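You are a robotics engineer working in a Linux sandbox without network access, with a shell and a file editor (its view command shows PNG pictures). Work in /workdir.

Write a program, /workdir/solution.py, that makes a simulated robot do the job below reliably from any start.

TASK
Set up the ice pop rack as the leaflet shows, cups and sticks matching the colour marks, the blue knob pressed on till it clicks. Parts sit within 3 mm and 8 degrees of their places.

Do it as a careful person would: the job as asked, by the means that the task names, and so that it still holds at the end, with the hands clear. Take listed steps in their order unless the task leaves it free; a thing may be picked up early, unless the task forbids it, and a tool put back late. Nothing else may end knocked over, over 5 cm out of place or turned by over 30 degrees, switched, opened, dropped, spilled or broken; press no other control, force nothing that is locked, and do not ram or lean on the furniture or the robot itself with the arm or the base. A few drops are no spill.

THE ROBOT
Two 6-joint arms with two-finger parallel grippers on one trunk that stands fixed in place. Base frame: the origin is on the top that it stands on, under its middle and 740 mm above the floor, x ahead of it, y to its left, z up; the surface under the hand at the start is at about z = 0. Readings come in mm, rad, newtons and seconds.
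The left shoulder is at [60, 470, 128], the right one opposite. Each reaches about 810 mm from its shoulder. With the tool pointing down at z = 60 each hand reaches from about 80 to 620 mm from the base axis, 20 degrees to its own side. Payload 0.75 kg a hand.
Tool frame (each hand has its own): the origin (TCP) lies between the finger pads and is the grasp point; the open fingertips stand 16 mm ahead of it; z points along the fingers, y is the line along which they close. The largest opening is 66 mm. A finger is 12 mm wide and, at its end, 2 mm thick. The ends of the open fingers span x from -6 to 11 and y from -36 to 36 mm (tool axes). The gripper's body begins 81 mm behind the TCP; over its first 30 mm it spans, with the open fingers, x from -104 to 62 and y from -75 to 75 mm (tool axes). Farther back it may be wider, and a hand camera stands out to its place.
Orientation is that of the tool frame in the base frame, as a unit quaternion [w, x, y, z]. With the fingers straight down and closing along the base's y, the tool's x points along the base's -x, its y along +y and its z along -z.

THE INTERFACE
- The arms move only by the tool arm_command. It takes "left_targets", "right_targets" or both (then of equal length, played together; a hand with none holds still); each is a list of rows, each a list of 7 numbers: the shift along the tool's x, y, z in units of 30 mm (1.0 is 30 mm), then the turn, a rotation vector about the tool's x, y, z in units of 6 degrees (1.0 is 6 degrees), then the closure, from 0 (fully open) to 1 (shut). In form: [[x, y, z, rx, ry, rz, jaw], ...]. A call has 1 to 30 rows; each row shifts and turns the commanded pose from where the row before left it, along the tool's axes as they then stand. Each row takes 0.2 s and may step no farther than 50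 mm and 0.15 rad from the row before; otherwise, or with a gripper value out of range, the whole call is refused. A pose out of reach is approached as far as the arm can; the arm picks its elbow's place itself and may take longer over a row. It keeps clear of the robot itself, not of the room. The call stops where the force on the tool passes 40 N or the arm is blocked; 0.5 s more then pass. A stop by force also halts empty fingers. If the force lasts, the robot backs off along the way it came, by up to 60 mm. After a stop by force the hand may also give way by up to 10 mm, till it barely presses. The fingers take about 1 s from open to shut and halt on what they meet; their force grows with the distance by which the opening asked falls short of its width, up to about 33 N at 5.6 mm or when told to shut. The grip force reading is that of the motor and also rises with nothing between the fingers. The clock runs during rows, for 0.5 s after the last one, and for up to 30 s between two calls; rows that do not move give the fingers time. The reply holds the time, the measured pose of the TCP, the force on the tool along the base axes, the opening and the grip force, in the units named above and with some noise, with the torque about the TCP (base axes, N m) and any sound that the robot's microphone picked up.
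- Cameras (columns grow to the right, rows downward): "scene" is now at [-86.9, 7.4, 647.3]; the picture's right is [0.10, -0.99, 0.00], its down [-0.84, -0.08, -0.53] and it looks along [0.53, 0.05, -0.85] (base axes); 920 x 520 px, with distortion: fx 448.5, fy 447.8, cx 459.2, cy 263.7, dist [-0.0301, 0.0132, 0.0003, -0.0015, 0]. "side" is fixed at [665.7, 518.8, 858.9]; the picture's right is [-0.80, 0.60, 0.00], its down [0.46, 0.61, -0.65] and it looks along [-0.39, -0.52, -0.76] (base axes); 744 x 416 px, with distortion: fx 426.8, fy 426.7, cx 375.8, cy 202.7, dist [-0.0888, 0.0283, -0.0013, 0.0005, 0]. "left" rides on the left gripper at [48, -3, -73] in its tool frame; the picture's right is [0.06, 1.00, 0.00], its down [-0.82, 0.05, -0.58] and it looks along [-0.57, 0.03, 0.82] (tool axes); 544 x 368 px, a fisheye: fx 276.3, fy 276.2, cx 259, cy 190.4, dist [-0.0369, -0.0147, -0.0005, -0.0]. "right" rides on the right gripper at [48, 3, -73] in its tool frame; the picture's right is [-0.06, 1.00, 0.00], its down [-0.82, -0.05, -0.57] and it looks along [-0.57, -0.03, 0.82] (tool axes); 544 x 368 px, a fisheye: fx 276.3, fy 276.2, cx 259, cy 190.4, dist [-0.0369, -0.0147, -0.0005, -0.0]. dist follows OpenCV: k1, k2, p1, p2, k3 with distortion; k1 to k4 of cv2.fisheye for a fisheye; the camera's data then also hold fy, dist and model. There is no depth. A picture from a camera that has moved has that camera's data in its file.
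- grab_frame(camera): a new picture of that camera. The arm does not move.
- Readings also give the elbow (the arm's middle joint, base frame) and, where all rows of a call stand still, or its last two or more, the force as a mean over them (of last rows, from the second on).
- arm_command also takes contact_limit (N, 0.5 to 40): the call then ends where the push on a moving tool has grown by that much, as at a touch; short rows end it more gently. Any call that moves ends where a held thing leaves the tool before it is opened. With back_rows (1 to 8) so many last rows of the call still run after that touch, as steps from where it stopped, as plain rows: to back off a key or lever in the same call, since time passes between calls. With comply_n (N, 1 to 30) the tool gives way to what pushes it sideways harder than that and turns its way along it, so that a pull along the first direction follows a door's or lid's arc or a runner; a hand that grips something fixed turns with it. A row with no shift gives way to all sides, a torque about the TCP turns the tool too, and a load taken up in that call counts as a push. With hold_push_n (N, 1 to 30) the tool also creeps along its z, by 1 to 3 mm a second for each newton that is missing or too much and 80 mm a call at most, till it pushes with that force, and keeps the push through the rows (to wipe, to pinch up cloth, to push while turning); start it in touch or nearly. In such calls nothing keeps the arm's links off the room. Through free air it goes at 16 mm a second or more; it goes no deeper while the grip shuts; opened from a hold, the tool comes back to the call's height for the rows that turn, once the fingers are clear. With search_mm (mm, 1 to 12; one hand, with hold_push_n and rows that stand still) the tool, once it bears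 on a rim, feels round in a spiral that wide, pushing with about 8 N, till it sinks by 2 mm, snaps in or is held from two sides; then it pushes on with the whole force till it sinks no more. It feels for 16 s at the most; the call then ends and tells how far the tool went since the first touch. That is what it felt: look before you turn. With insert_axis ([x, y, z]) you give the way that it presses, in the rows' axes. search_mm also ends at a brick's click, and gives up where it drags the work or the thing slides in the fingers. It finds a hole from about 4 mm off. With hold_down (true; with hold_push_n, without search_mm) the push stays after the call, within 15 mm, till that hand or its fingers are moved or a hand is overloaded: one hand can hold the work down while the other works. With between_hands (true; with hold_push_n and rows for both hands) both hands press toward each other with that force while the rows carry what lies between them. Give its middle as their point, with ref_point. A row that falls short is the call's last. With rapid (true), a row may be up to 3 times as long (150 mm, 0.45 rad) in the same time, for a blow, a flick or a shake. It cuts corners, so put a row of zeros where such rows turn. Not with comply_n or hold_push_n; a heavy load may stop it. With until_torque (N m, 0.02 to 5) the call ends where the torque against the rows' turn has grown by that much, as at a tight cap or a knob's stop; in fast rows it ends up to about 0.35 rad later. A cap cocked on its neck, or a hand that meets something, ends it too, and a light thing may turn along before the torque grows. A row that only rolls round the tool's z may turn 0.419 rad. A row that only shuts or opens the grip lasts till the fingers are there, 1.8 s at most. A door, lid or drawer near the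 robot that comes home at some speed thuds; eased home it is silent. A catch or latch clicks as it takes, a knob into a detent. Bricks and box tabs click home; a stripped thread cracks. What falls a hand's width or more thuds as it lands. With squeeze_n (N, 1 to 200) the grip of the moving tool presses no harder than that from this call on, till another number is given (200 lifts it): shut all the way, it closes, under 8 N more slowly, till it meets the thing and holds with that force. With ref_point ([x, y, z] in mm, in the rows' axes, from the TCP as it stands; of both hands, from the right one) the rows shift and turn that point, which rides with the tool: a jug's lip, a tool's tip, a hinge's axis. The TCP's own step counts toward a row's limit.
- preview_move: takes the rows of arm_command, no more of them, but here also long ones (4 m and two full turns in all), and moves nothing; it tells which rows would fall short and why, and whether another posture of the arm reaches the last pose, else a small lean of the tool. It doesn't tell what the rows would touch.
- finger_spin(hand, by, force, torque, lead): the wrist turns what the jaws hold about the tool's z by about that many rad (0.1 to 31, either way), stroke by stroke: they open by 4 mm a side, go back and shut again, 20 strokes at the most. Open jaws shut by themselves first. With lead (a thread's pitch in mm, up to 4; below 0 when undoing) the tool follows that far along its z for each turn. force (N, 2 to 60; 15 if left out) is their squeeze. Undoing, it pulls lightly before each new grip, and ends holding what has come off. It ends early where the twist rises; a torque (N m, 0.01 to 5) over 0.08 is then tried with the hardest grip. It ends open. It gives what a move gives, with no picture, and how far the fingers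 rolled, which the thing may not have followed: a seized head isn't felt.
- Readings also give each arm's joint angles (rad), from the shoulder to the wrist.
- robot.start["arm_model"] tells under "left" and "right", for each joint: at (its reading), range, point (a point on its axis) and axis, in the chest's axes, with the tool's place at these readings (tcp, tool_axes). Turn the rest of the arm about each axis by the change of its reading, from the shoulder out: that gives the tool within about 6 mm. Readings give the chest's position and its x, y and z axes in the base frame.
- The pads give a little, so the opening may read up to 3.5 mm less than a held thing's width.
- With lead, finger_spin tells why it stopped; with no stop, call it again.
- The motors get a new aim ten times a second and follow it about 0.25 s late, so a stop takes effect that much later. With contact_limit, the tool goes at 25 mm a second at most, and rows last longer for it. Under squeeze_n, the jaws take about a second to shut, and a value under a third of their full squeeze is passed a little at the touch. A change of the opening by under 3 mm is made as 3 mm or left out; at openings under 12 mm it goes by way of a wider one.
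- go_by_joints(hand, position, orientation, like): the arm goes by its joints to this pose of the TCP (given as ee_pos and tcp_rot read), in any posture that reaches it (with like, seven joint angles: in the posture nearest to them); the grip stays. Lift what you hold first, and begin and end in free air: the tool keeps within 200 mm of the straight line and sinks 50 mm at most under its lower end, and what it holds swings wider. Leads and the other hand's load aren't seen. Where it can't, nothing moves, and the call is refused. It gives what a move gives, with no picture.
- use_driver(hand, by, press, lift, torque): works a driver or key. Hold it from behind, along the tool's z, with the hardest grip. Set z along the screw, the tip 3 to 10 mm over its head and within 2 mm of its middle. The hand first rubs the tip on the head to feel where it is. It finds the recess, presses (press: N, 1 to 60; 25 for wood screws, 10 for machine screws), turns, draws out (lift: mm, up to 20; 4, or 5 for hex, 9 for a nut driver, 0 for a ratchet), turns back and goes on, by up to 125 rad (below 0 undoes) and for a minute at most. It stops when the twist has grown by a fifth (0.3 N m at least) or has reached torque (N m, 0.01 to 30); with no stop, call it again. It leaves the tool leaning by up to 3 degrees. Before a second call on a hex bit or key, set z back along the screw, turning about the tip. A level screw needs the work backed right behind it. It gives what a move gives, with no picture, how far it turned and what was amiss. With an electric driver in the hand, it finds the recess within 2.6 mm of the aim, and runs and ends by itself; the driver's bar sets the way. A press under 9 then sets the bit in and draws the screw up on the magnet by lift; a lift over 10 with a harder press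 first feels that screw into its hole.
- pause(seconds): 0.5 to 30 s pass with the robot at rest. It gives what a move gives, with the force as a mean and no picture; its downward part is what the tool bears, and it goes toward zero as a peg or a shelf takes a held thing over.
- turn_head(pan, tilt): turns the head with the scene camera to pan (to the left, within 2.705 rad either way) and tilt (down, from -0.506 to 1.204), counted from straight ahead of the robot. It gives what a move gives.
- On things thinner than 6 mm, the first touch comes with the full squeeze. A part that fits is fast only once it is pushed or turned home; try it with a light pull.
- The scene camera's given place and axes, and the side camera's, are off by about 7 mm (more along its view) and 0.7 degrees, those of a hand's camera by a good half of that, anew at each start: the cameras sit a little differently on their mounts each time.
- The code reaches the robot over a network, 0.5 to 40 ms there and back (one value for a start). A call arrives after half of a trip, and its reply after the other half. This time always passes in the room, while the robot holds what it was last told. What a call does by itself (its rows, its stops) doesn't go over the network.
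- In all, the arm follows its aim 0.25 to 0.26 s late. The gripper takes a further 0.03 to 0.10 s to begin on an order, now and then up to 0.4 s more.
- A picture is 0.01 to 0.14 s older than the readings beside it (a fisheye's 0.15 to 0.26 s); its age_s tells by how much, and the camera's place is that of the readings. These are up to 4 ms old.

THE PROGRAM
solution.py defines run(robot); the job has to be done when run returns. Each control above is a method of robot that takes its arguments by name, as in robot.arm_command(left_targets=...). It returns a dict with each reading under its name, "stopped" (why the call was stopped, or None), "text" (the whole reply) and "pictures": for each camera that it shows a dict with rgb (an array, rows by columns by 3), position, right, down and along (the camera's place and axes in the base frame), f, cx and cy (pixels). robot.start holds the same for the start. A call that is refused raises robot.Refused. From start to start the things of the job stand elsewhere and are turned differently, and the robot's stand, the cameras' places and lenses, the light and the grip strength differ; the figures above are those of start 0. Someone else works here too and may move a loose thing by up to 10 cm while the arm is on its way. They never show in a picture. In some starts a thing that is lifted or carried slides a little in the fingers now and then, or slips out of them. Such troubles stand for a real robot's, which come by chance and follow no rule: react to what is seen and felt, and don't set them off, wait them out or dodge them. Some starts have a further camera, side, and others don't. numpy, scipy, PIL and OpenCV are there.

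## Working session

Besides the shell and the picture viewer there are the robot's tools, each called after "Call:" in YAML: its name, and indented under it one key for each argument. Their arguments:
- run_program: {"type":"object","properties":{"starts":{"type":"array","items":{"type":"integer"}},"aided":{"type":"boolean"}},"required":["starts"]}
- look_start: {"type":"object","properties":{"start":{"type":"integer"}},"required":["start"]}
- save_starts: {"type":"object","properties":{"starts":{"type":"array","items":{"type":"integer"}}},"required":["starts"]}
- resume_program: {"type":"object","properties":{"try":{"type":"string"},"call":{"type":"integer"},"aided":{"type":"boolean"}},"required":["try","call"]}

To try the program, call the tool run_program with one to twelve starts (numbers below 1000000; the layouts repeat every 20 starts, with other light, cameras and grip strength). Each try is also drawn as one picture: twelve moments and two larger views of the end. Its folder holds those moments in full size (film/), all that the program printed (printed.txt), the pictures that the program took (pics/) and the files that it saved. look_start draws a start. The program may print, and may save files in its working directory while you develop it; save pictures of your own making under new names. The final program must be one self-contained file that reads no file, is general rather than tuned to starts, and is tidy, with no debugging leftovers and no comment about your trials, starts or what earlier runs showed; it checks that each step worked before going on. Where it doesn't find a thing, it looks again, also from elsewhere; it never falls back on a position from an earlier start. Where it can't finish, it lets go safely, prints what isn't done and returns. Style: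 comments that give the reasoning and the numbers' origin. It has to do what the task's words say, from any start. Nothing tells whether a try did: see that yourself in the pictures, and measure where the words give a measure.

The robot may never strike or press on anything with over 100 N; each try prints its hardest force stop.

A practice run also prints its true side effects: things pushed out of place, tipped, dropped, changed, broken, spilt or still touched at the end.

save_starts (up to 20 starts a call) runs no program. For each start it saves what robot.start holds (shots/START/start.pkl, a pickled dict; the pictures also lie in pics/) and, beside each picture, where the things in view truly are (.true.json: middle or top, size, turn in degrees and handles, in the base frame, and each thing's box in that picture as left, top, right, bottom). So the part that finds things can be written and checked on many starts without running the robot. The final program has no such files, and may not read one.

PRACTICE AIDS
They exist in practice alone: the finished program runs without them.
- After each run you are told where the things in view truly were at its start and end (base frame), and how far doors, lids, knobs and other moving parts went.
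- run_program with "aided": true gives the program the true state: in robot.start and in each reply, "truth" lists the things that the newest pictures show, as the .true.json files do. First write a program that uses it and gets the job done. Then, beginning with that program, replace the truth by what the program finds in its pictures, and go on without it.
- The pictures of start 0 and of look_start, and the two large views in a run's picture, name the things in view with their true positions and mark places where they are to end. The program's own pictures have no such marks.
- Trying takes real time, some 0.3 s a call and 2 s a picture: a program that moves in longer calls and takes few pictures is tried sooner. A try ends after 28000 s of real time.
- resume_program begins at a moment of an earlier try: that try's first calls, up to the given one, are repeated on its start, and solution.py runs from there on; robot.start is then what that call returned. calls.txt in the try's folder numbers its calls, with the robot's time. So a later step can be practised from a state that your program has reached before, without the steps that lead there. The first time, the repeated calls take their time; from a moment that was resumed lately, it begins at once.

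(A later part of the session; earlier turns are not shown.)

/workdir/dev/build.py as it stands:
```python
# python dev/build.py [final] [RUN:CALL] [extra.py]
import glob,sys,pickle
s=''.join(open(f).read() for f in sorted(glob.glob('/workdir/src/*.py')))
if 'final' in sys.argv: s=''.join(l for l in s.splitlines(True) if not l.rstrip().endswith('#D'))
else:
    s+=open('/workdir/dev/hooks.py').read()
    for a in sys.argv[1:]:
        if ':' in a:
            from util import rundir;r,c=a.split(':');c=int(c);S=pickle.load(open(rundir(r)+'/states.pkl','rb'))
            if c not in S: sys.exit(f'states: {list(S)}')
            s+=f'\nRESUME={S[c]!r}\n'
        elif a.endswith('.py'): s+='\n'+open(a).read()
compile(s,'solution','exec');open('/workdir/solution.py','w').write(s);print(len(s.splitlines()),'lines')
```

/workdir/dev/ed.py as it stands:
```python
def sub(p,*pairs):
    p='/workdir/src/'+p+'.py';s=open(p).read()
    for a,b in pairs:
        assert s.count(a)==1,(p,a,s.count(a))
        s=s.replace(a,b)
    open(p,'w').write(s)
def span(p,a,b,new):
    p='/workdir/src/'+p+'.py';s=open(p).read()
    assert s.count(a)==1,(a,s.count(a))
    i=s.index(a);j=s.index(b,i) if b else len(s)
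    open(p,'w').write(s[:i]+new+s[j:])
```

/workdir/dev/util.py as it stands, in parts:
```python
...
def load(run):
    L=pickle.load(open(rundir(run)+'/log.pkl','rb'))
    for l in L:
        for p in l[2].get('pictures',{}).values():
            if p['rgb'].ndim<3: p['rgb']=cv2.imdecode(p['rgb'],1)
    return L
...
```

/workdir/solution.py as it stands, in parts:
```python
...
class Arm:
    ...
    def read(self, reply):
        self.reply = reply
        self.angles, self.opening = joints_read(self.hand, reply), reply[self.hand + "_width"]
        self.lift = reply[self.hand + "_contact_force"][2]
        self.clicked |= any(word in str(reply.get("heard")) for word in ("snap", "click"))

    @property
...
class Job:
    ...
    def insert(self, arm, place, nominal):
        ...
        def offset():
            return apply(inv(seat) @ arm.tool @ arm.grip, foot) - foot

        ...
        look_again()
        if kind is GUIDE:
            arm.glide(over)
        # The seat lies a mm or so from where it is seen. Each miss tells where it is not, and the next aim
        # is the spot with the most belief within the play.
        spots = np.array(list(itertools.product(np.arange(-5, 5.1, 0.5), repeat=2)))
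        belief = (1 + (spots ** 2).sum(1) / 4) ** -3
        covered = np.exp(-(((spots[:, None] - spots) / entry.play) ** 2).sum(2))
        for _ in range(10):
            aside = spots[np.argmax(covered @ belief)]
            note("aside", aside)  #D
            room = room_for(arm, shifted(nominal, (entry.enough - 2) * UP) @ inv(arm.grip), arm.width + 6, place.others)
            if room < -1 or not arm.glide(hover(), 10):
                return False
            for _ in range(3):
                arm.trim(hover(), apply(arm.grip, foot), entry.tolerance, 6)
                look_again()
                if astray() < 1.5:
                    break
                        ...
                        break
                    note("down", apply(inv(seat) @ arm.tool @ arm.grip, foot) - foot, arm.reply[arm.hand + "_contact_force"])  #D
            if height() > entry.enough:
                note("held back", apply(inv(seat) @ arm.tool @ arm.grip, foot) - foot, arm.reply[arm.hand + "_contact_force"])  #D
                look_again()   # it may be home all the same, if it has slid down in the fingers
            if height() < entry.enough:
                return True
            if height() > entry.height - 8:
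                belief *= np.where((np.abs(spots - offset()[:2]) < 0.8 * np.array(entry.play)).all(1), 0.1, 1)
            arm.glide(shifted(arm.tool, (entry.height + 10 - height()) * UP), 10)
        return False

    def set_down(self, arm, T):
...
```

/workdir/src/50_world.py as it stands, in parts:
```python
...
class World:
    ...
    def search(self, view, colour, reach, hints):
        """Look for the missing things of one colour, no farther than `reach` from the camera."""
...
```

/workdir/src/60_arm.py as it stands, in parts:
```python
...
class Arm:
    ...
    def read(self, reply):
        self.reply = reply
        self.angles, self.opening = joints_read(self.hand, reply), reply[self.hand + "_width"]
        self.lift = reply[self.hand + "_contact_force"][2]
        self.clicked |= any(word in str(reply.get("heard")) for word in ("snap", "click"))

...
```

```bash
cd /workdir; cat src/25_parts.py; cat > dev/_t.py <<'EOF'
import pickle,glob
f=sorted(glob.glob('/workdir/runs/014_*/log.pkl'))[0]
L=pickle.load(open(f,'rb'))
for n,k,d,_ in L[::-1]:
    if 'truth' in d and n=='grab_frame':
        print(d['truth']);break
EOF
dev/py _t.py | cut -c1-1500
```

```text
# ---------------------------------------------------------------- the things of the job
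# All sizes were measured in close pictures. A thing's frame lies in the middle of its top, with z up,
# x across the rack (away from the robot) and y along it.

SLOTS = (108, 70, 32, -32, -70, -108)   # y of the rack's and the guide's slots, from the robot's left
DECK = 74.0                             # height of the rack's deck


class Kind:
    """A kind of thing. `shape` has the edges that pictures show, `hull` is the plainer body used for outlines
    and clearances. `lies` lists the ways it can come to rest as (turn from upright, how unlikely that is);
    `spins` is the number of turns about z that leave it the same."""

    def __init__(self, name, pieces, hull=None, lies=((np.eye(3), 0),), spins=2, spacing=3.0):
        self.name, self.lies, self.spins = name, lies, spins
        self.shape = Shape(pieces, spacing)
        self.hull = Shape(hull or pieces, 2 * spacing)

    def alike(self, T):
        """All the poses in which the thing looks as it does in T."""
        return [T @ pose(R=rot_z(2 * np.pi * i / self.spins)) for i in range(self.spins)]

    def nearest(self, T, other):
        """T spun about its own z so as to match the other pose best."""
        turn = heading(T[:3, :3].T @ other[:3, 0])
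        return T @ pose(R=rot_z(turn if self.spins > 2 else turn - wrap(turn, 2 * np.pi / self.spins)))

    def resting(self, R, xy, level=0.0):
        """The pose turned by R with the middle over xy and the lowest point on that level."""
        T = pose(R=R)
        return shifted(T, np.r_[xy - apply(T, self.hull.middle)[:2], level - apply(T, self.hull.corners)[:, 2].min()])


def rack_pieces(sides):
    return (pierced_plate(68.2, 291.6, -4.2, 0, [(y, 45.9, 26) for y in SLOTS])
            + [box(-44.2, 44.2, -169.1, 169.1, -DECK, 3 - DECK)]
            + [box(-33.4, 33.4, s * 142, s * 145.8, 3 - DECK, -4.2) for s in (-1, 1)]
            + [turned((0, 4), (top - 5, 4), (top, 2.2), at=(0, y), sides=sides)
               for y, top in ((0, 32), (134, 27.6), (-134, 27.6))]
            + [box(-34.7, -34.1, y - 14, y + 14, -14.2, 0) for y in SLOTS])


def rest_pieces(length, height, holes):
    return (pierced_plate(64.5, length, -6, 0, holes)
            + [box(-37.5, 37.5, s * length / 2, s * (length / 2 - 10), -height, -6) for s in (-1, 1)])


CUP_BODY = taper((-12, 43, 23.5), (-74, 37, 17))
STICK_BLADE = taper((-28, 10.8, 3.3), (-79, 10.8, 3.3), (-84, 4.7, 1.5))
KNOB_CAP = turned((0, 10.8), (-0.6, 12.3), (-2.2, 13), (-9.2, 13), (-10.8, 12.3), (-11.4, 10.8), sides=24)
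# A lying cup rests on its flange and foot at 83 degrees, a lying knob on its cap and stem at 72, or on its cap's rim.
CUP = Kind("cup", pierced_plate(52, 32, -12, 0, [(0, 39.5, 19)]) + [CUP_BODY],
           [box(-26, 26, -16, 16, -12, 0), CUP_BODY],
           [(np.eye(3), 0), (rot_x(83 * DEG), 1), (rot_y(83 * DEG), 1), (rot_x(np.pi), 2),
            (rot_x(25 * DEG), 2), (rot_y(25 * DEG), 2)], spacing=2.0)
STICK = Kind("stick", [rounded(box(-8.8, 8.8, -2.8, 2.8, -24.8, -3.2), 3.2), STICK_BLADE],
             [box(-12, 12, -6, 6, -28, 0), STICK_BLADE],
             [(rot_x(90 * DEG), 1), (rot_y(90 * DEG), 1.5), (rot_x(60 * DEG), 2.5), (rot_x(115 * DEG), 2.5)],
             spacing=1.5)
KNOB = Kind("knob", [KNOB_CAP, turned((-11.4, 8.4), (-26, 8.4), sides=24)],
            [turned((0, 13), (-11.4, 13), sides=12), turned((-11.4, 8.4), (-26, 8.4), sides=12)],
            [(np.eye(3), 0), (rot_x(72 * DEG), 1), (rot_x(90 * DEG), 1.4), (rot_x(np.pi), 1)], spins=16, spacing=1.5)
GUIDE = Kind("guide",
             pierced_plate(56, 292, -8, 0, [(y, 12.3, 4.4) for y in SLOTS] + [(y, 9, 9) for y in (-134, 0, 134)]),
             [box(-28, 28, -146, 146, -8, 0)])
# On the rack the guide's sides can't be told from the deck's, white on white, so it is known by the rims of its holes.
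GUIDE_HOLES = Shape(GUIDE.shape.pieces, 1.5)
GUIDE_HOLES.keep((np.abs(GUIDE_HOLES.points[:, 0]) < 10) & (GUIDE_HOLES.points[:, 2] > -0.1))
GUIDE_HOLES.outward[:, 2] = 0
RACK = Kind("rack", rack_pieces(32), rack_pieces(8), spins=1)
MARK = Kind("mark", [box(-35, -34.1, -14, 14, -14.2, 0)])
CUP_REST = Kind("cup rest", rest_pieces(188, 66, [(y, 47, 27) for y in (-62, 0, 62)]))
STICK_REST = Kind("stick rest", rest_pieces(168, 62, [(y, 12.3, 4.4) for y in (-52, 0, 52)]), rest_pieces(168, 62, []))
BATTENS = Kind("battens", [box(-12, 12, -83, 83, -14, 0)] + [box(-36, 36, s * 83, s * 95, -14, 0) for s in (-1, 1)])
# The leaflet is an A3 board that leans back by 30 degrees on a prop; its frame lies in the middle of its foot.
BOARD = [(x + d, y, z) for x, z in ((0, 0), (148, 257)) for y in (-210, 210) for d in (0, 0.5)]
LEAFLET = Kind("leaflet", [np.array(BOARD)], [np.array(BOARD + [(200, -210, 0), (200, 210, 0)])], spins=1, spacing=8.0)

# The places that take a part upright: {holder: [(part, y, height of the part's top over the holder's)]}.
SOCKETS = {RACK: [(CUP, y, 12) for y in SLOTS] + [(GUIDE, 0, 20)],
           GUIDE: [(STICK, y, 28) for y in SLOTS] + [(KNOB, 0, 26)],
           CUP_REST: [(CUP, y, 12) for y in (-62, 0, 62)],
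           STICK_REST: [(STICK, y, 28) for y in (-52, 0, 52)]}
# A stick can also jam partway into a slot, aslant. These are such poses in the seat's frame, turned about the slot.
JAMMED = [pose((0, 0, -32), rot_y(across * DEG) @ rot_x(along * DEG)) @ pose((0, 0, 32 + out))
          for out, slants in ((18, (-9, 9)), (32, (-9, 9)), (45, (-25, -12, 12, 25)))
          for across in slants for along in (-8, 8)]
# How a part goes in: from what height over its seat; how well it is lined up first, along and about the base axes;
# the play at its foot across and along the rack; the height that it is lowered to; and the height under which nothing
# can hold it up but the fingers. A part pressed on its seat may jump in the fingers, so it is let go just over it.
Entry = collections.namedtuple("Entry", "height tolerance play end enough")
ENTRIES = {CUP: Entry(62, (1.2, 1.2, 3, 0.02, 0.02, 0.02), (4.4, 4.5), 2, 7),
           GUIDE: Entry(20, (0.7, 0.7, 2, 0.012, 0.03, 0.005), (2.3, 2.3), 1.5, 4.5),
           KNOB: Entry(12, (0.7, 0.7, 2, 0.03, 0.03, 0.2), (2.1, 2.1), 6, 10),
           STICK: Entry(56, (1, 0.4, 3, 0.03, 0.03, 0.03), (3.8, 1.4), 3, 8)}
# Leans of the hand in degrees, and what they cost there. From straight behind a part the hand camera doesn't see
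# where a cup's foot, a stick's tip or a knob's stem hangs, and a knob pressed from far aside tips over.
LEAN_COSTS = {CUP: ((-20, -10, 0), (6, 1, 0)),
              STICK: ((-20, -10, 10, 35, 45), (6, 2, 0, 0, 4)),
              KNOB: ((-30, -10, 0, 25, 40), (9, 0.5, 0, 0, 7))}


[{'name': 'red ice pop cup', 'centre': [380.0, -159.0, 49.0], 'size': [32.0, 52.0, 74.0], 'yaw': -90.0, 'tilt': 0, 'foot_top_z': [12.0, 86.0]}, {'name': 'red ice pop stick', 'centre': [257.0, -420.0, 48.0], 'size': [12.0, 24.0, 84.0], 'yaw': -81.0, 'tilt': 0, 'foot_top_z': [6.0, 90.0]}, {'name': 'yellow ice pop cup', 'centre': [380.0, -81.0, 49.0], 'size': [32.0, 52.0, 74.0], 'yaw': -90.0, 'tilt': 0, 'foot_top_z': [12.0, 86.0]}, {'name': 'yellow ice pop stick', 'centre': [426.0, -296.0, 48.0], 'size': [12.0, 24.0, 84.0], 'yaw': -118.0, 'tilt': 0, 'foot_top_z': [6.0, 90.0]}, {'name': 'green ice pop cup', 'centre': [381.0, -120.0, 49.0], 'size': [32.0, 52.0, 74.0], 'yaw': -90.0, 'tilt': 0, 'foot_top_z': [12.0, 86.0]}, {'name': 'green ice pop stick', 'centre': [240.0, -318.0, 48.0], 'size': [12.0, 24.0, 84.0], 'yaw': -81.0, 'tilt': 0, 'foot_top_z': [6.0, 90.0]}, {'name': 'yellow ice pop cup', 'centre': [379.0, 20.0, 49.0], 'size': [32.0, 52.0, 74.0], 'yaw': -90.0, 'tilt': 0, 'foot_top_z': [12.0, 86.0]}, {'name': 'yellow ice pop stick', 'centre': [249.0, -369.0, 48.0], 'size': [12.0, 24.0, 84.0], 'yaw': -81.0, 'tilt': 0, 'foot_top_z': [6.0, 90.0]}, {'name': 'green ice pop cup', 'centre': [380.0, -18.0, 49.0], 'size': [32.0, 52.0, 74.0], 'yaw': -92.0, 'tilt': 0, 'foot_top_z': [12.0, 86.0]}, {'name': 'green ice pop stick', 'centre': [378.0, -388.0, 48.0], 'size': [12.0, 24.0, 84.0], 'yaw': -118.0, 'tilt': 0, 'foot_top_z': [6.0, 90.0]}, {'name': 'red ice pop cup', 'centre': [381.0, 
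```

```bash
cd /workdir; awk '/\[257 391s\] =====/,/\[39[0-9] /' runs/028_start136/notes.txt | grep -vE " feel " | cut -c1-130 | sed 's/  */ /g' | head -120
```

```text
[257 391s] ===== the red stick [ 546.82 -226.66 47.99] 108 [('right', 24, 20, 1.0), ('left', 24, 20, 0.6)]
[259 396s] hover [ 547.97 -227.64 48.57] tilt 0
[259 396s] seen off by [-1.59 1.08 0.59 0.21 -0.12 -1.5 ]
[261 399s] near [ 548.16 -228.4 49.21] tilt 0
[261 399s] seen off by [-0.21 0.6 0.64 0.23 -0.08 1.3 ]
[266 404s] at grasp [ 0.27 0.12 0.18 0.21 -0.16 -0.09]
[267 406s] width 22.90 [ 0.56 0.03 1.38 0.21 -0.19 0.07]
[270 412s] grip [-0.42 -0.18 -0.08 0.09 0.16 -0.07] 0.63 0.64
[270 412s] holder [ 0.93 -1.33 -0.26 -0.08 -0.04 -0. ] 0.87 [0.47 0.71 1.43]
[270 412s] aside [0. 0.]
[277 420s] grip [-0.05 -0.04 -0.01 0.01 -0.16 0.18] 0.68 0.68
[277 420s] holder [ 0.47 -1.17 0.06 0.23 -0. -0.05] 0.89 [0.42 0.57 1.28]
[277 420s] error [ 0.55 0.16 0.01 -0.12 0.18 -0.29]
[283 427s] held back [ 0.8 0.47 49.74] [4.6, 5.6, 7.7]
[284 427s] grip [ 0.07 -0.04 -0.01 0.99 -0.89 -0.48] 0.66 0.65
[284 427s] holder [ 0.3 0.19 0.98 -0.08 -0. -0.43] 0.89 [0.37 0.27 0.85]
[285 429s] aside [ 0. -1.]
[288 431s] grip [-0.22 0.01 0.19 0.13 -0.39 0.08] 0.69 0.69
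[288 431s] holder [ 0.13 -0.88 0.47 0.23 0.02 -0.19] 0.89 [0.42 0.52 1.28]
[288 431s] error [-0.15 -1.28 -1. 0.05 0.17 0.67]
[290 432s] grip [ 0.06 -0.01 -0.1 -0.02 -0.02 0.09] 0.69 0.70
[290 432s] holder [ 0.19 -0.87 0.38 0.25 -0.03 -0.33] 0.90 [0.42 0.52 1.27]
[290 432s] error [ 1.11 -0.12 0.85 0.2 0.28 -0.48]
[294 437s] held back [-0.78 -3.83 56.89] [-14.3, -19.1, 0.4]
[295 437s] grip [-0.08 -0.07 0.05 -0.43 0.19 0.14] 0.68 0.69
[295 437s] holder [ 0.2 -0.72 0.41 0.08 0.03 -0.06] 0.81 [0.4 0.52 1.25]
[296 439s] aside [ 0. -1.]
[299 441s] grip [-0. 0.02 0.08 -0.27 0.45 -0.33] 0.68 0.68
[299 441s] holder [-0.14 -1.24 0.47 0.18 -0.02 -0.33] 0.89 [0.42 0.53 1.28]
[299 441s] error [-0.72 0.24 -0.48 0.52 -0.18 -0.31]
[302 444s] held back [-0.9 -2.22 56.61] [9.7, 11.7, 15.3]
[303 444s] grip [ 0.04 0.04 -0.3 0.17 -0.93 0.15] 0.67 0.67
[303 444s] holder [-0.12 -0.87 0.53 0.1 0.04 -0.48] 0.82 [0.41 0.53 1.25]
[304 446s] aside [ 0. -0.5]
[308 449s] grip [-0.03 0. 0.26 -0.17 0.94 -0.14] 0.69 0.69
[308 449s] holder [ 0.19 -1.02 0.49 0.18 0.03 -0.25] 0.89 [0.42 0.54 1.28]
[308 449s] error [ 0.62 0.52 0.43 0.77 -0.19 -0.31]
[312 454s] held back [-0.16 -2.38 56.63] [5.4, 7.6, 14.8]
[313 454s] grip [ 0.02 0.01 -0.22 0.12 -0.88 0.2 ] 0.69 0.69
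[313 454s] holder [-0.15 -0.5 0.5 0.12 0.01 -0.25] 0.84 [0.41 0.54 1.25]
[314 455s] aside [ 0. -0.5]
[318 459s] grip [ 0.04 0.02 0.16 -0.12 0.93 -0.13] 0.69 0.70
[318 459s] holder [-0.07 -1.13 0.7 0.35 0.04 -0.22] 0.89 [0.42 0.53 1.28]
[318 459s] error [ 0.1 0.41 -1.01 0.91 0.17 -0.06]
[322 463s] held back [-0.01 -1.53 56.53] [-4.7, -7.2, 7.6]
[323 463s] grip [ 0. -0.04 -0.29 0.07 -1.12 0.3 ] 0.68 0.68
[323 463s] holder [ 0.07 -0.85 0.53 0.06 0.04 -0.3 ] 0.82 [0.41 0.53 1.25]
[324 465s] aside [ 0. -0.5]
[330 470s] grip [ 0.08 0.05 0.11 -0.06 0.92 -0.05] 0.68 0.68
[330 470s] holder [-0.18 -1.14 0.42 0.16 0.04 -0.38] 0.88 [0.42 0.53 1.27]
[330 470s] error [-0.62 0.97 0.6 0.85 0.11 -0.07]
[333 473s] grip [-0.04 -0.01 0.11 -0.06 0.2 -0.15] 0.69 0.69
[333 473s] holder [ 0.28 -1.1 0.61 0.21 0.01 -0.26] 0.89 [0.42 0.52 1.28]
[333 473s] error [ 0.3 0.07 -0.83 1.02 0.12 0.05]
[337 478s] held back [ 0.21 -2.02 56.57] [-8.4, -11.3, 4.0]
[338 478s] grip [ 0.04 0.01 -0.29 0.11 -0.94 0.23] 0.69 0.69
[338 478s] holder [ 0.03 -0.83 0.55 0.11 0.06 -0.42] 0.85 [0.41 0.53 1.25]
[339 479s] aside [ 0. -0.5]
[342 481s] grip [-0.07 -0. 0.32 -0.14 0.9 -0.19] 0.68 0.68
[342 481s] holder [-0.12 -1.19 0.59 0.2 -0.02 -0.37] 0.89 [0.42 0.54 1.28]
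[342 481s] error [-0.4 0.36 0.54 0.65 0.07 -0.09]
[346 486s] held back [-1.7 -3.02 56.51] [4.7, 4.0, 15.0]
[347 486s] grip [ 0.13 0.03 -0.35 0.07 -0.79 0.15] 0.69 0.69
[347 486s] holder [ 0.11 -0.61 0.52 0.08 0.04 -0.39] 0.81 [0.4 0.53 1.25]
[348 487s] aside [ 0. -0.5]
[355 494s] grip [-0.04 -0.05 0.26 -0.25 0.83 -0.23] 0.67 0.67
[355 494s] holder [-0.23 -1.08 0.67 0.24 0.02 -0.31] 0.89 [0.42 0.53 1.28]
[355 494s] error [-0.4 0.66 -0.22 0.9 -0.24 0.03]
[362 501s] grip [-0.08 0.01 0.1 -0.01 0.08 -0.05] 0.68 0.68
[362 501s] holder [ 0.31 -0.41 0.69 0.2 0.01 -0.49] 0.88 [0.42 0.53 1.28]
[362 501s] error [ 0.79 -0.64 0.64 0.78 -0.06 -0.33]
[365 504s] grip [ 0.09 0.01 -0.1 0.01 -0.02 0.07] 0.67 0.68
[365 504s] holder [-0. -1.19 0.59 0.14 0.02 -0.03] 0.89 [0.42 0.52 1.28]
[365 504s] error [-0.1 -0.94 -1.74 0.61 -0.06 0.61]
[369 508s] held back [-1.03 -4.52 56.69] [5.7, 7.4, 14.4]
[370 508s] grip [-0.03 0.01 -0.02 0.03 -0.11 0.08] 0.68 0.68
[370 508s] holder [ 0.1 -1.08 0.52 0.1 0.02 -0.33] 0.86 [0.4 0.51 1.25]
[371 510s] aside [ 0. -0.5]
[374 512s] grip [ 0.01 -0.02 0. -0.07 0.04 -0.07] 0.67 0.67
[374 512s] holder [-0.08 -1.32 0.45 0.09 0.05 -0.26] 0.89 [0.42 0.56 1.28]
[374 512s] error [-0.49 0.1 -0.09 -0.32 0.05 -0.06]
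[378 516s] dipped [-1.29 -0.85 47.93] [-7.9, -9.9, -2.0]
[382 521s] down [-1.38 -2.83 11.26] [15.7, 20.5, 4.6]
[385 525s] down [-1.12 -2.1 1.24] [17.3, 21.9, 2.2]
[387 529s] ===== the red stick [385.93 18.38 81.69] 108 [('left', 24, 20, 0.6)]
[390 538s] hover [385.57 15.81 79.43] tilt 0
```

```bash
cd /workdir; awk '/\[277 420s\] error/,/\[38[0-9] /' runs/028_start136/notes.txt | grep -E " feel |held|error|dipped" | cut -c1-130 | sed 's/  */ /g' | head -70
```

```text
[277 420s] error [ 0.55 0.16 0.01 -0.12 0.18 -0.29]
[278 421s] feel 9.00 2.02 17.97 [-0.4 0.02 -2.02] [-4.5, -5.9, -1.3]
[279 423s] feel 13.00 5.64 17.97 [-0.37 0.24 -5.64] [2.2, 4.1, 6.3]
[280 424s] feel 17.00 10.88 17.97 [ -0.34 0.37 -10.88] [-5.1, -6.8, -0.7]
[281 425s] feel 21.00 15.31 17.97 [ -0.02 0.39 -15.31] [-13.4, -15.7, -6.0]
[282 426s] feel 23.66 15.92 17.97 [ 0.18 0.4 -15.92] [-1.2, -2.0, 2.5]
[283 427s] feel 25.71 16.21 17.97 [ 0.59 0.89 -16.21] [4.6, 5.6, 7.7]
[283 427s] held back [ 0.8 0.47 49.74] [4.6, 5.6, 7.7]
[288 431s] error [-0.15 -1.28 -1. 0.05 0.17 0.67]
[290 432s] error [ 1.11 -0.12 0.85 0.2 0.28 -0.48]
[291 434s] feel 9.00 8.26 17.12 [ 0.54 1.24 -8.26] [-11.5, -16.1, -6.4]
[292 435s] feel 13.00 8.11 17.12 [ 1.46 1.72 -8.11] [3.7, 6.3, 7.5]
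[293 436s] feel 17.00 8.12 17.12 [ 1.66 1.72 -8.12] [-11.2, -15.5, 0.4]
[294 437s] feel 21.00 8.21 17.12 [ 2.06 2.52 -8.21] [-14.3, -19.1, 0.4]
[294 437s] held back [-0.78 -3.83 56.89] [-14.3, -19.1, 0.4]
[299 441s] error [-0.72 0.24 -0.48 0.52 -0.18 -0.31]
[300 442s] feel 9.00 9.77 18.46 [ 0.35 1.46 -9.77] [-18.3, -23.9, -9.3]
[301 443s] feel 13.00 9.75 18.46 [ 0.65 1.85 -9.75] [-11.2, -13.5, -2.5]
[302 444s] feel 17.00 9.84 18.46 [ 0.86 1.74 -9.84] [9.7, 11.7, 15.3]
[302 444s] held back [-0.9 -2.22 56.61] [9.7, 11.7, 15.3]
[308 449s] error [ 0.62 0.52 0.43 0.77 -0.19 -0.31]
[309 450s] feel 9.00 5.19 17.55 [ 1.05 1.21 -5.19] [5.5, 6.4, 7.2]
[310 452s] feel 13.00 8.91 17.55 [ 0.76 2.03 -8.91] [-4.9, -4.7, 2.6]
[311 453s] feel 17.00 8.93 17.55 [ 0.86 2.24 -8.93] [-6.5, -8.0, 2.0]
[312 454s] feel 21.00 8.91 17.55 [ 0.97 2.23 -8.91] [5.4, 7.6, 14.8]
[312 454s] held back [-0.16 -2.38 56.63] [5.4, 7.6, 14.8]
[318 459s] error [ 0.1 0.41 -1.01 0.91 0.17 -0.06]
[319 460s] feel 9.00 5.82 18.99 [ 0.64 1.22 -5.82] [3.0, 3.3, 6.0]
[320 461s] feel 13.00 9.62 18.99 [ 0.57 1.94 -9.62] [4.0, 4.3, 6.3]
[321 462s] feel 17.00 10.45 18.99 [ 0.56 1.65 -10.45] [-7.1, -8.3, 1.9]
[322 463s] feel 21.00 10.45 18.99 [ 0.56 1.75 -10.45] [-4.7, -7.2, 7.6]
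[322 463s] held back [-0.01 -1.53 56.53] [-4.7, -7.2, 7.6]
[330 470s] error [-0.62 0.97 0.6 0.85 0.11 -0.07]
[333 473s] error [ 0.3 0.07 -0.83 1.02 0.12 0.05]
[334 474s] feel 9.00 6.11 18.81 [ 0.84 1.82 -6.11] [-4.6, -6.6, 0.1]
[335 475s] feel 13.00 10.23 18.81 [ 0.37 1.44 -10.23] [-9.9, -13.1, -1.3]
[336 476s] feel 17.00 10.33 18.81 [ 0.57 1.34 -10.33] [-0.6, -1.1, 7.2]
[337 478s] feel 21.00 10.22 18.81 [ 0.68 1.54 -10.22] [-8.4, -11.3, 4.0]
[337 478s] held back [ 0.21 -2.02 56.57] [-8.4, -11.3, 4.0]
[342 481s] error [-0.4 0.36 0.54 0.65 0.07 -0.09]
[343 482s] feel 9.00 7.95 17.44 [ 0.54 1.24 -7.95] [-5.6, -8.4, -0.4]
[344 484s] feel 13.00 8.84 17.44 [ 0.95 1.84 -8.84] [-9.7, -12.6, -1.1]
[345 485s] feel 17.00 8.84 17.44 [ 1.16 1.94 -8.84] [-16.3, -21.1, -3.0]
[346 486s] feel 21.00 8.91 17.44 [ 1.77 2.72 -8.91] [4.7, 4.0, 15.0]
[346 486s] held back [-1.7 -3.02 56.51] [4.7, 4.0, 15.0]
[355 494s] error [-0.4 0.66 -0.22 0.9 -0.24 0.03]
[362 501s] error [ 0.79 -0.64 0.64 0.78 -0.06 -0.33]
[365 504s] error [-0.1 -0.94 -1.74 0.61 -0.06 0.61]
[366 505s] feel 9.00 10.15 19.71 [ 0.26 1.45 -10.15] [-2.0, -3.0, 1.8]
[367 506s] feel 13.00 11.03 19.71 [ 0.88 2.34 -11.03] [-9.6, -13.5, -1.8]
[368 507s] feel 17.00 11.02 19.71 [ 0.98 2.54 -11.02] [-15.5, -21.1, -2.5]
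[369 508s] feel 21.00 11.01 19.71 [ 1.39 2.93 -11.01] [5.7, 7.4, 14.4]
[369 508s] held back [-1.03 -4.52 56.69] [5.7, 7.4, 14.4]
[374 512s] error [-0.49 0.1 -0.09 -0.32 0.05 -0.06]
[375 513s] feel 9.00 10.18 18.07 [ 0.44 1.36 -10.18] [-17.7, -21.9, -9.5]
[376 514s] feel 13.00 12.88 18.07 [ 1.37 1.76 -12.88] [-10.9, -15.1, -5.9]
[377 515s] feel 17.00 16.10 18.07 [ 1.49 1.98 -16.1 ] [-5.9, -7.6, -0.6]
[378 516s] feel 18.97 18.11 18.07 [ 1.8 1.79 -18.11] [-7.9, -9.9, -2.0]
[378 516s] dipped [-1.29 -0.85 47.93] [-7.9, -9.9, -2.0]
[379 518s] feel 12.00 9.29 36.97 [ 1.1 1.71 -9.37] [18.0, 23.3, 6.4]
[380 519s] feel 24.00 22.92 36.97 [ 0.23 1.45 -22.97] [17.8, 23.7, 5.0]
```

```bash
cd /workdir; cat > dev/_t.py <<'EOF'
import re,glob,numpy as np
np.set_printoptions(suppress=True,precision=2)
def vec(l): return np.array(re.search(r'\[([^\]]*)\]',l.split('] ',1)[1]).group(1).split(),float)
pairs=[];cnt={};allst=[]
for f in sorted(glob.glob('/workdir/runs/02[2348]_*/notes.txt')):
    for b in re.split(r'(?m)^(?=.*=====)',open(f).read())[1:]:
        L=b.split('\n')
        kind=[k for k in('stick','cup','knob','guide') if k in L[0]][0]
        if 'review' in L[0]: continue
        tries=[]
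        for l in L:
            if ' aside ' in l: tries.append([vec(l),None,None])
            elif 'dipped' in l and tries: tries[-1][1]=vec(l);tries[-1][2]='in'
            elif 'held back' in l and tries and tries[-1][1] is None: tries[-1][1]=vec(l);tries[-1][2]='held'
        if tries: cnt.setdefault(kind,[]).append(len(tries))
        if kind=='stick':
            allst+=[(t[1][1]-t[0][1],t[1][1],t[1][2],t[2]=='in',i) for i,t in enumerate(tries) if t[1] is not None]
            for a,c in zip(tries,tries[1:]):
                if a[1] is not None and c[1] is not None: pairs.append((*(a[1][:2]-a[0]),*(c[1][:2]-c[0])))
p=np.array(pairs);print(len(p),'corr x',np.corrcoef(p[:,0],p[:,2])[0,1],'y',np.corrcoef(p[:,1],p[:,3])[0,1],p.std(0),'slope y',(p[:,1]@p[:,3])/(p[:,1]@p[:,1]))
for k,v in cnt.items(): print(k,np.bincount(v))
a=np.array(allst);h=a[a[:,3]==0];print('held z',np.histogram(h[:,2],np.arange(44,60))[0])
for lo,hi in((44,51),(51,54),(54,60)):
    s=h[(h[:,2]>=lo)&(h[:,2]<hi)];print(lo,hi,len(s),'|y|',np.abs(s[:,1]).mean())
print('in |y|',np.abs(a[a[:,3]==1][:,1]).mean())
EOF
python dev/_t.py
```

```text
134 corr x 0.19233494393432418 y 0.054843166616759496 [1.12 1.27 0.95 1.52] slope y 0.26158845091993466
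cup [  0 282   5   0   1   0   0   0   0   0   1]
guide [ 0 46  2]
knob [ 0 45  2  1]
stick [  0 232  59  15   7   1   1   0   1   1]
held z [ 0  0  0  0  0  1  0  0  0  0  4 38 63 23  3]
44 51 1 |y| 0.47
51 54 0 |y| nan
54 60 132 |y| 2.090151515151515
in |y| 0.6109119496855346/workdir/dev/_t.py:24: RuntimeWarning: Mean of empty slice.
  s=h[(h[:,2]>=lo)&(h[:,2]<hi)];print(lo,hi,len(s),'|y|',np.abs(s[:,1]).mean())
numpy/_core/_methods.py:144: RuntimeWarning: invalid value encountered in scalar divide
  ret = ret.dtype.type(ret / rcount)
```

```bash
cd /workdir/dev; cat > _e.py <<'EOF'
from ed import *
sub('60_arm',
('''        self.clicked |= any(word in str(reply.get("heard")) for word in ("snap", "click"))
''','''        # The knob snaps as it locks, and pops if it is pulled off again.
        heard = str(reply.get("heard"))
        self.clicked = (self.clicked or "snap" in heard or "click" in heard) and "pop" not in heard
'''))
sub('80_job',
('''        for _ in range(10):
            aside = spots[np.argmax(covered @ belief)]
''','''        stray = np.zeros(2)
        for _ in range(10):
            aside = spots[np.argmax(covered @ belief)] - stray
'''),
('''0.8 * np.array(entry.play)).all(1), 0.1, 1)
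''','''0.8 * np.array(entry.play)).all(1), 0.1, 1)
                # About a third of what the arm strays on the way down comes again; the rest is chance.
                stray += np.clip(offset()[:2] - aside - stray, -3, 3) / 3
'''))
EOF
python _e.py; cd ..; grep -h "SOUND" runs/*/notes.txt | sed 's/.*SOUND//' | sort | uniq -c; python - <<'EOF'
import pickle,glob,collections
c=collections.Counter()
for f in sorted(glob.glob('/workdir/runs/028_*/log.pkl'))[:3]:
    for n,k,d,_ in pickle.load(open(f,'rb')): c[repr(d.get('heard'))]+=1
print(c)
EOF
python dev/build.py final; awk 'length>120' solution.py; grep -nE "#D|note\(|show\(|show_world|dev_|self\.last\b" solution.py; python -m pyflakes solution.py 2>&1 | head; sed -n 1,16p solution.py
```

```text
     85  ['heard: snap']
      1  ['heard: thud']
Counter({'None': 1577, "'snap'": 3})
2149 lines
python3.13: No module named pyflakes
"""Set up the ice pop rack."""
import collections
import contextlib
import functools
import itertools

import cv2
import numpy as np
from numpy.linalg import norm
from scipy.optimize import least_squares
from scipy.spatial import ConvexHull
from scipy.spatial.transform import Rotation

# ---------------------------------------------------------------- geometry
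# Poses are 4 x 4 matrices, lengths mm, angles rad.
```

```bash
cd /workdir; cat src/20_shapes.py src/27_body.py src/30_view.py | grep -v '#D$'
```

```text
# ---------------------------------------------------------------- shapes

def box(x0, x1, y0, y1, z0, z1):
    return np.array(list(itertools.product((x0, x1), (y0, y1), (z0, z1))), float)


def taper(*levels):
    """Corners of stacked centred rectangles, each given as (z, size along x, size along y)."""
    return np.array([[i * a / 2, j * b / 2, z] for z, a, b in levels for i in (-1, 1) for j in (-1, 1)], float)


def turned(*levels, at=(0, 0), sides=32):
    """Corners of a turned body, each level given as (z, radius)."""
    a = np.arange(sides) * 2 * np.pi / sides
    return np.vstack([np.c_[at[0] + r * np.cos(a), at[1] + r * np.sin(a), np.full(sides, z)] for z, r in levels])


def rounded(corners, radius):
    """Corners of the convex body that reaches `radius` beyond the given one on all sides."""
    ball = turned(*[(radius * np.sin(a), radius * np.cos(a)) for a in np.arange(-90, 91, 30) * DEG], sides=12)
    points = (corners[:, None] + ball).reshape(-1, 3).round(6)
    return points[ConvexHull(points).vertices]


def pierced_plate(width, length, z0, z1, holes):
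    """Boxes that make up a plate with a row of holes, each given as (y, size along x, size along y)."""
    boxes, y0 = [], -length / 2
    for y, a, b in sorted(holes):
        boxes += [box(-width / 2, width / 2, y0, y - b / 2, z0, z1),
                  box(-width / 2, -a / 2, y - b / 2, y + b / 2, z0, z1),
                  box(a / 2, width / 2, y - b / 2, y + b / 2, z0, z1)]
        y0 = y + b / 2
    return boxes + [box(-width / 2, width / 2, y0, length / 2, z0, z1)]


class Shape:
    """A union of convex pieces, with points along its edges to be matched with pictures."""

    def __init__(self, pieces, spacing=4.0):
        self.pieces = pieces
        self.corners = np.vstack(pieces)
        hulls = [ConvexHull(p) for p in pieces]
        planes = [np.unique(h.equations.round(5), axis=0) for h in hulls]
        self.planes = np.vstack(planes)
        self.first = np.cumsum([0] + [len(p) for p in planes[:-1]])
        self.middle = (self.corners.min(0) + self.corners.max(0)) / 2
        self.half = self.corners.max(0) - self.middle
        self.radius = norm(self.corners - self.middle, axis=1).max()
        rows = []
        for k, hull in enumerate(hulls):
            for f, neighbours in enumerate(hull.neighbors):
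                for opposite, g in enumerate(neighbours):
                    n1, n2 = hull.equations[f, :3], hull.equations[g, :3]
                    if f < g and n1 @ n2 < 0.9999:
                        a, b = hull.points[np.delete(hull.simplices[f], opposite)]
                        count = max(1, round(norm(b - a) / spacing))
                        rows += [np.r_[a + (b - a) * (i + 0.5) / count, (b - a) / count, n1, n2, k]
                                 for i in range(count)]
        rows = np.array(rows)
        # An edge that touches another piece is only a seam of the model.
        others = self.piece_distances(rows[:, :3])
        others[np.arange(len(rows)), rows[:, 12].astype(int)] = np.inf
        self.piece_probes = [np.vstack([p, rows[rows[:, 12] == k][::3, :3]]) for k, p in enumerate(pieces)]
        self.rows = rows
        self.keep(others.min(1) > 0.02)
        self.probes = np.vstack([self.corners, self.points])

    def keep(self, chosen):
        self.rows = self.rows[chosen]
        self.points, self.steps, self.face1, self.face2 = (self.rows[:, i:i + 3] for i in (0, 3, 6, 9))
        self.sharp = (self.face1 * self.face2).sum(1) < 0.5
        self.outward = self.face1 + self.face2

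    def piece_distances(self, points):
        return np.maximum.reduceat(points @ self.planes[:, :3].T + self.planes[:, 3], self.first, axis=1)

    def distance(self, points):
        """A lower bound of each point's distance from the shape; negative inside."""
        return self.piece_distances(points).min(1)

    def ray_entry(self, eye, rays):
        """For each ray and piece, the multiple of the ray at which it enters; inf for a miss."""
        slope = rays @ self.planes[:, :3].T
        slope[np.abs(slope) < 1e-9] = 1e-9
        t = -(self.planes[:, :3] @ eye + self.planes[:, 3]) / slope
        enter = np.maximum.reduceat(np.where(slope < 0, t, 0), self.first, axis=1)
        leave = np.minimum.reduceat(np.where(slope > 0, t, np.inf), self.first, axis=1)
        return np.where(enter < leave, enter, np.inf)

    def hides(self, eye, points):
        rays = points - eye
        return self.ray_entry(eye, rays).min(1) < 1 - 0.6 / norm(rays, axis=1)

    def edges_seen_from(self, eye):
        """Indices of the edge points that show from there, and which of them lie on an outline."""
        front1 = ((eye - self.points) * self.face1).sum(1) > 0
        front2 = ((eye - self.points) * self.face2).sum(1) > 0
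        outline = front1 != front2
        index = np.flatnonzero(outline | (self.sharp & front1))
        index = index[~self.hides(eye, self.points[index] + 0.05 * self.outward[index])]
        return index, outline[index]


def lowest(bodies):
    return min(apply(T, shape.corners)[:, 2].min() for shape, T in bodies)


def clearance(bodies, others, enough=30.0):
    """The least distance between two lists of (shape, pose), up to `enough`; negative where they overlap.
    Convex pieces can only meet where an edge of one meets the other, so points along the edges tell."""
    least = enough
    middles = np.array([B[:3, :3] @ b.middle + B[:3, 3] for b, B in others]).reshape(-1, 3)
    radii = np.array([b.radius for b, _ in others])
    for a, A in bodies:
        for k in np.flatnonzero(norm(middles - apply(A, a.middle), axis=1) < radii + a.radius + least):
            b, B = others[k]
            for one, two, T in ((a, b, inv(B) @ A), (b, a, inv(A) @ B)):
                points = apply(T, one.probes)
                points = points[(np.abs(points - two.middle) < two.half + max(least, 0)).all(1)]
                if len(points):
                    least = min(least, two.distance(points).min())
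    return least


# ---------------------------------------------------------------- the robot's body
# An arm is worked with six angles: waist, shoulder, elbow, forearm roll, wrist pitch and wrist roll.
# Its lengths and limits are those of robot.start["arm_model"]; the outer sizes were measured in pictures.

SIDES = {"left": 1, "right": -1}
UPPER_ARM, FOREARM, HAND = np.array([60.0, 0.0, 300.0]), 300.0, 199.7
LOWEST = np.array([-2.9, -1.7, 0.3, -2.6, 0.25, -3.0])   # a little inside the stops, and off the straight
HIGHEST = np.array([2.9, 1.17, 2.95, 2.6, 2.15, 3.0])    # elbow and wrist, where the arm loses a direction
WIDEST = 66.0
PAD = np.array([3.9, 0.0, 15.4])                         # the middle of the fingertips in the tool's frame


def shoulder(hand):
    return np.array([60.0, 470.0 * SIDES[hand], 128.0])


def links(hand, q):
    """Poses of the waist, the upper arm, the forearm and the tool."""
    waist = pose(shoulder(hand), rot_z(q[0]))
    upper = waist @ pose(R=rot_y(q[1]))
    fore = upper @ pose(UPPER_ARM, rot_y(q[2]) @ rot_z(q[3]))
    return waist, upper, fore, fore @ pose((0, 0, FOREARM), rot_y(q[4]) @ rot_z(q[5])) @ pose((0, 0, HAND))


def tool_at(hand, q):
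    return links(hand, q)[3]


def joints_for(hand, T):
    """The elbow-up angles that put the tool at T; out of reach, the elbow comes out straight."""
    wrist = T[:3, 3] - HAND * T[:3, 2] - shoulder(hand)
    length, bend = norm(UPPER_ARM), np.arctan2(UPPER_ARM[0], UPPER_ARM[2])
    elbow = np.arccos(np.clip((wrist @ wrist - length ** 2 - FOREARM ** 2) / (2 * length * FOREARM), -1, 1))
    lean = np.arctan2(norm(wrist[:2]), wrist[2]) - np.arctan2(FOREARM * np.sin(elbow), length + FOREARM * np.cos(elbow))
    M = (rot_z(heading(wrist)) @ rot_y(lean + elbow)).T @ T[:3, :3]
    return np.array([heading(wrist), lean - bend, elbow + bend,
                     np.arctan2(M[1, 2], M[0, 2]), np.arccos(np.clip(M[2, 2], -1, 1)), np.arctan2(M[2, 1], -M[2, 0])])


def joints_read(hand, reading):
    turn = Rotation.from_quat(np.roll(reading[hand + "_tcp_rot"], -1))
    return joints_for(hand, pose(reading[hand + "_ee_pos"], turn.as_matrix()))


def swung(hand, q, by):
    """The angles that lift the tool by about so much with the shoulder alone."""
    return q - [0, by / max(norm((tool_at(hand, q)[:3, 3] - shoulder(hand))[:2]), 250), 0, 0, 0, 0]


def backed_off(tool, by):
    return tool @ pose((0, 0, -by))


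def leeway(q):
    """The angle left to the nearest joint limit."""
    return min((q - LOWEST).min(), (HIGHEST - q).min())


def finger(side, opening=0.0, pad=0.0):
    """A finger in the tool's frame. The fingers toe in: their tips meet first."""
    levels = ((15.4 + pad, (-1.1 - pad, 8.9 + pad), (-pad, 1.4 + pad)),
              (-40.0, (-21.2 - pad, 19.5 + pad), (5.5 - pad, 26.7 + pad)))
    return np.array([(x, side * (y + opening / 2), z) for z, xs, ys in levels for x in xs for y in ys])


def finger_root(side, opening):
    levels = ((-38, (-22, 21), (4.5, 28)), (-50, (-27, 33), (5, 33)), (-72, (-30, 35), (7, 40)))
    return np.array([(x, side * (y + opening / 2), z) for z, xs, ys in levels for x in xs for y in ys])


@functools.cache
def fingers(opening, pad=0.0):
    return Shape([finger(s, opening, pad) for s in (-1, 1)] + [finger_root(s, opening) for s in (-1, 1)], 5)


def finger_blade(side):
    """A shut finger with only those edges that the real one has."""
    shape = Shape([finger(side)], 3)
    shape.keep(shape.points[:, 2] > -38)
    return shape


FINGER_BLADES = {s: finger_blade(s) for s in (-1, 1)}
# The rail, the motor and wrist, the unused camera on its bracket, and the hand camera; each 4 mm too big.
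PALM = Shape([box(-36, 29, -79, 79, -115, -72), box(-42, 42, -44, 44, -235, -111),
              box(-108, -30, -26, 26, -135, -74), box(25, 66, -12, 12, -100, -62)], 12)
WAIST_BODY = Shape([box(-45, 45, -62, 62, -50, 40)], 20)
UPPER_BODY = Shape([box(-28, 28, -45, 45, 0, 270), box(-28, 90, -45, 45, 255, 335)], 20)
FOREARM_BODY = Shape([box(-30, 30, -45, 45, -25, 325)], 20)
# The arms' feet with their supply boxes, and the head's pole, which leans back.
STAND = Shape([p for y in (-470, 470) for p in (turned((0, 112), (22, 112), at=(60, y), sides=8),
                                               turned((22, 78), (85, 66), at=(60, y), sides=8),
                                               box(-170, -20, y - 60, y + 60, 0, 65))]
              + [turned((0, 54), (25, 54), (70, 40), sides=12),
                 np.vstack([box(-28, 28, -24, 24, 50, 51), box(-135, -100, -18, 18, 500, 501)])], 12)


def camera_mount(hand):
    """The hand camera's nominal pose in the tool's frame, as the task gives it."""
    s = SIDES[hand]
    return pose([47.8, -2.85 * s, -73.3], rot_z((90 - 3.45 * s) * DEG) @ rot_x(-35.05 * DEG))


def arm_bodies(hand, q, opening):
    """The arm as (shape, pose) pairs, from the fingers inward."""
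    waist, upper, fore, tool = links(hand, q)
    return [(fingers(round(opening)), tool), (PALM, tool),
            (FOREARM_BODY, fore), (UPPER_BODY, upper), (WAIST_BODY, waist)]


def arm_clearance(bodies, others, enough):
    """The clearance of an arm's hand, forearm and load; the rest never comes near anything but its own hand,
    which the robot keeps up to 15 mm off it."""
    return min(clearance(bodies[:3] + bodies[5:], others, enough),
               clearance(bodies[1:2], bodies[3:5], enough + 15) - 15)


# ---------------------------------------------------------------- pictures

# Colours as log(red / green), log(blue / green) and brightness, sampled from white-balanced pictures.
# Each runs from deep in the shade to nearly white, where it glints or burns out.
COLOURS = {"table": [(-0.28, -0.22, 5), (-0.46, -0.08, 70), (-0.44, -0.05, 210), (-0.38, -0.02, 255)],
           "pale": [(-0.1, -0.07, 55), (-0.14, -0.1, 145), (-0.15, -0.05, 230), (-0.13, -0.02, 245)],
           "wood": [(-0.16, -0.41, 40), (0.04, -0.47, 65), (0.1, -0.43, 200), (0.03, -0.32, 215), (-0.01, -0.31, 250)],
           "red": [(1.23, -0.1, 40), (0.49, -0.09, 95), (0.81, -0.15, 175), (0.15, -0.02, 240), (0.47, -0.06, 245)],
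           "yellow": [(0.27, -1.06, 30), (0.18, -1.64, 90), (0.01, -0.78, 110), (0.04, -1.21, 215), (-0.26, -0.3, 235),
                      (-0.14, -0.66, 245), (0, -0.94, 245), (-0.22, -0.27, 255)],
           "green": [(-1, -0.96, 30), (-0.45, -0.88, 30), (-0.41, -0.41, 50), (-0.54, -0.46, 55), (-0.82, -0.69, 75),
                     (-0.69, -0.53, 140), (-0.53, -0.38, 220), (-0.48, -0.3, 255)],
           "blue": [(-0.35, 0.26, 50), (-0.52, 0.39, 120), (-0.38, 0.29, 215), (-0.43, 0.27, 250)]}
POP_COLOURS = ("red", "yellow", "green")
USUAL_CAST = np.float32([1.2, 1, 1])   # of the lamps and cameras, in red, green and blue


def colour_cell(red, blue, brightness):
    """A colour's place on a grid of 128 x 128 x 16. Brightness counts most at its ends, where it changes the hue."""
    return red / 0.04 + 64, blue / 0.04 + 64, np.interp(brightness, (0, 70, 210, 255), (0, 5, 8.75, 15))


def colour_tables():
    """Each colour's share of a pixel, for each cell of that grid; the nearest sample takes the most."""
    grid = np.stack(np.indices((128, 128, 16)), -1)
    near = np.array([np.exp(-0.8 * np.min([norm(grid - colour_cell(*s), axis=-1) for s in samples], 0))
                     for samples in COLOURS.values()])
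    return dict(zip(COLOURS, (near / near.sum(0)).astype(np.float32)))


COLOUR_TABLES = colour_tables()


class View:
    """One picture, its lens, and the pose of its camera (x right, y down, z ahead).
    `covers` lists the robot's own bodies, which may hide things."""

    def __init__(self, picture, covers=()):
        self.picture, self.covers = picture, list(covers)
        self.rgb = np.ascontiguousarray(picture["rgb"])
        self.height, self.width = self.rgb.shape[:2]
        self.focal = np.array([picture["f"], picture.get("fy", picture["f"])], float)
        self.centre = np.array([picture["cx"], picture["cy"]], float)
        self.dist = np.array(picture.get("dist", np.zeros(5)), float)
        self.fisheye = picture.get("model") == "fisheye"
        axes = np.column_stack([picture[k] for k in ("right", "down", "along")])
        self.T = pose(picture["position"], Rotation.from_matrix(axes).as_matrix())
        self.tone = cv2.GaussianBlur(self.rgb.astype(np.float32), (0, 0), 0.6)
        v, u = np.indices((self.height, self.width))
        # A fisheye's picture is black from 285 pixels off its centre on.
        self.clear = np.hypot(u - self.centre[0], v - self.centre[1]) < (278 if self.fisheye else np.inf)
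        # The blue-green table fills much of each picture and serves as the white balance.
        r, g, b = cv2.split(self.tone + 2)
        cast = USUAL_CAST
        for _ in range(2):
            red, blue = r / g / cast[0], b / g / cast[2]
            self.table = (red < 0.75) & (red > 0.45) & (blue > 0.82) & (blue < 1.18) & (g > 40)
            if (white := self.table & (g < 240)).mean() > 0.03:
                cast = np.float32([np.median((r / g)[white]) / 0.62, 1, np.median((b / g)[white]) / 0.95])
        # A channel that is burnt out reads the same under any cast.
        cast = cast + (USUAL_CAST - cast) * np.clip((self.tone - 235) / 15, 0, 1)
        r, g, b = cv2.split(np.log(self.tone / cast + 6))
        cells = colour_cell(r - g, b - g, self.tone.max(2))
        self.cells = tuple(np.clip(c + 0.5, 0, 127).astype(np.uint8) for c in cells)
        self.paints = {}

    def robot(self):
        return grown(self.silhouette(self.covers), 1)

    def ground(self):
        """For every fourth pixel, the point at the table's level that it looks at."""
        pixels = np.stack(np.meshgrid(np.arange(1.5, self.width, 4), np.arange(1.5, self.height, 4)), -1)
        return self.on_level(pixels, 0).reshape(*pixels.shape[:2], 3)

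    def paint(self, colour):
        """How much each pixel has of a colour, from 0 to 1."""
        if colour not in self.paints:
            light = np.clip(self.tone.max(2) / 35 - 1.3, 0, 1)   # the robot is grey too, but dark
            share = 1 - light if colour == "dark" else COLOUR_TABLES[colour][self.cells]
            self.paints[colour] = share * self.clear * (light if colour == "pale" else 1)
        return self.paints[colour]

    def lens(self, points):
        """Pixels of points in the camera's frame."""
        x, y, z = np.moveaxis(points, -1, 0)
        k = self.dist
        if self.fisheye:
            r = np.hypot(x, y) + 1e-9
            a = np.minimum(np.arctan2(r, z), 1.5)
            s = a * a
            scale = a * (1 + s * (k[0] + s * (k[1] + s * (k[2] + s * k[3])))) / r
            flat = [x * scale, y * scale]
        else:
            x, y = x / np.maximum(z, 1e-3), y / np.maximum(z, 1e-3)
            s = np.minimum(x * x + y * y, 4)
            scale = 1 + s * (k[0] + s * (k[1] + s * k[4]))
            flat = [x * scale + 2 * k[2] * x * y + k[3] * (s + 2 * x * x),
                    y * scale + 2 * k[3] * x * y + k[2] * (s + 2 * y * y)]
        return np.stack(flat, -1) * self.focal + self.centre

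    def pixels(self, points):
        return self.lens(apply(inv(self.T), points))

    def rays(self, pixels):
        """Unit directions in the base frame."""
        flat = (np.asarray(pixels, float).reshape(-1, 2) - self.centre) / self.focal
        k = self.dist
        if self.fisheye:
            r = a = norm(flat, axis=1) + 1e-9
            for _ in range(8):
                s = a * a
                a = r / (1 + s * (k[0] + s * (k[1] + s * (k[2] + s * k[3]))))
            own = np.c_[flat * (np.sin(a) / r)[:, None], np.cos(a)]
        else:
            own = unit(np.c_[cv2.undistortPoints(flat[:, None], np.eye(3), k)[:, 0], np.ones(len(flat))])
        return own @ self.T[:3, :3].T

    def on_level(self, pixels, z):
        rays = self.rays(pixels)
        return self.T[:3, 3] + rays * ((z - self.T[2, 3]) / np.minimum(rays[:, 2:], -1e-3))

    def scale(self, point):
        """Pixels to a mm at a point."""
        own = apply(inv(self.T), point)
        return self.focal[0] / max(norm(own) if self.fisheye else own[2], 20)

    def silhouette(self, bodies):
        """A mask of the pixels that a list of (shape, pose) takes up."""
        mask = np.zeros((self.height, self.width), np.uint8)
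        for shape, T in bodies:
            for points in shape.piece_probes:
                own = apply(inv(self.T) @ T, points)
                own = own[own[:, 2] > 0.3 * norm(own, axis=1)]
                if len(own) > 2:
                    cv2.fillConvexPoly(mask, cv2.convexHull((self.lens(own) * 4).astype(np.int32)), 1, shift=2)
        return mask

    def shows(self, pixels, margin=2):
        u, v = np.moveaxis(pixels, -1, 0)
        inside = (u > margin) & (v > margin) & (u < self.width - 1 - margin) & (v < self.height - 1 - margin)
        return inside & self.clear[v.round().astype(int) * inside, u.round().astype(int) * inside]


def grown(mask, pixels):
    return cv2.dilate(mask.astype(np.uint8), np.ones((2 * pixels + 1,) * 2, np.uint8)) > 0


def sample(image, pixels):
    """Bilinear values of an image at an (n, m, 2) array of pixels."""
    pixels = pixels.astype(np.float32)
    return cv2.remap(image, pixels[..., 0], pixels[..., 1], cv2.INTER_LINEAR, borderMode=cv2.BORDER_REPLICATE)
```

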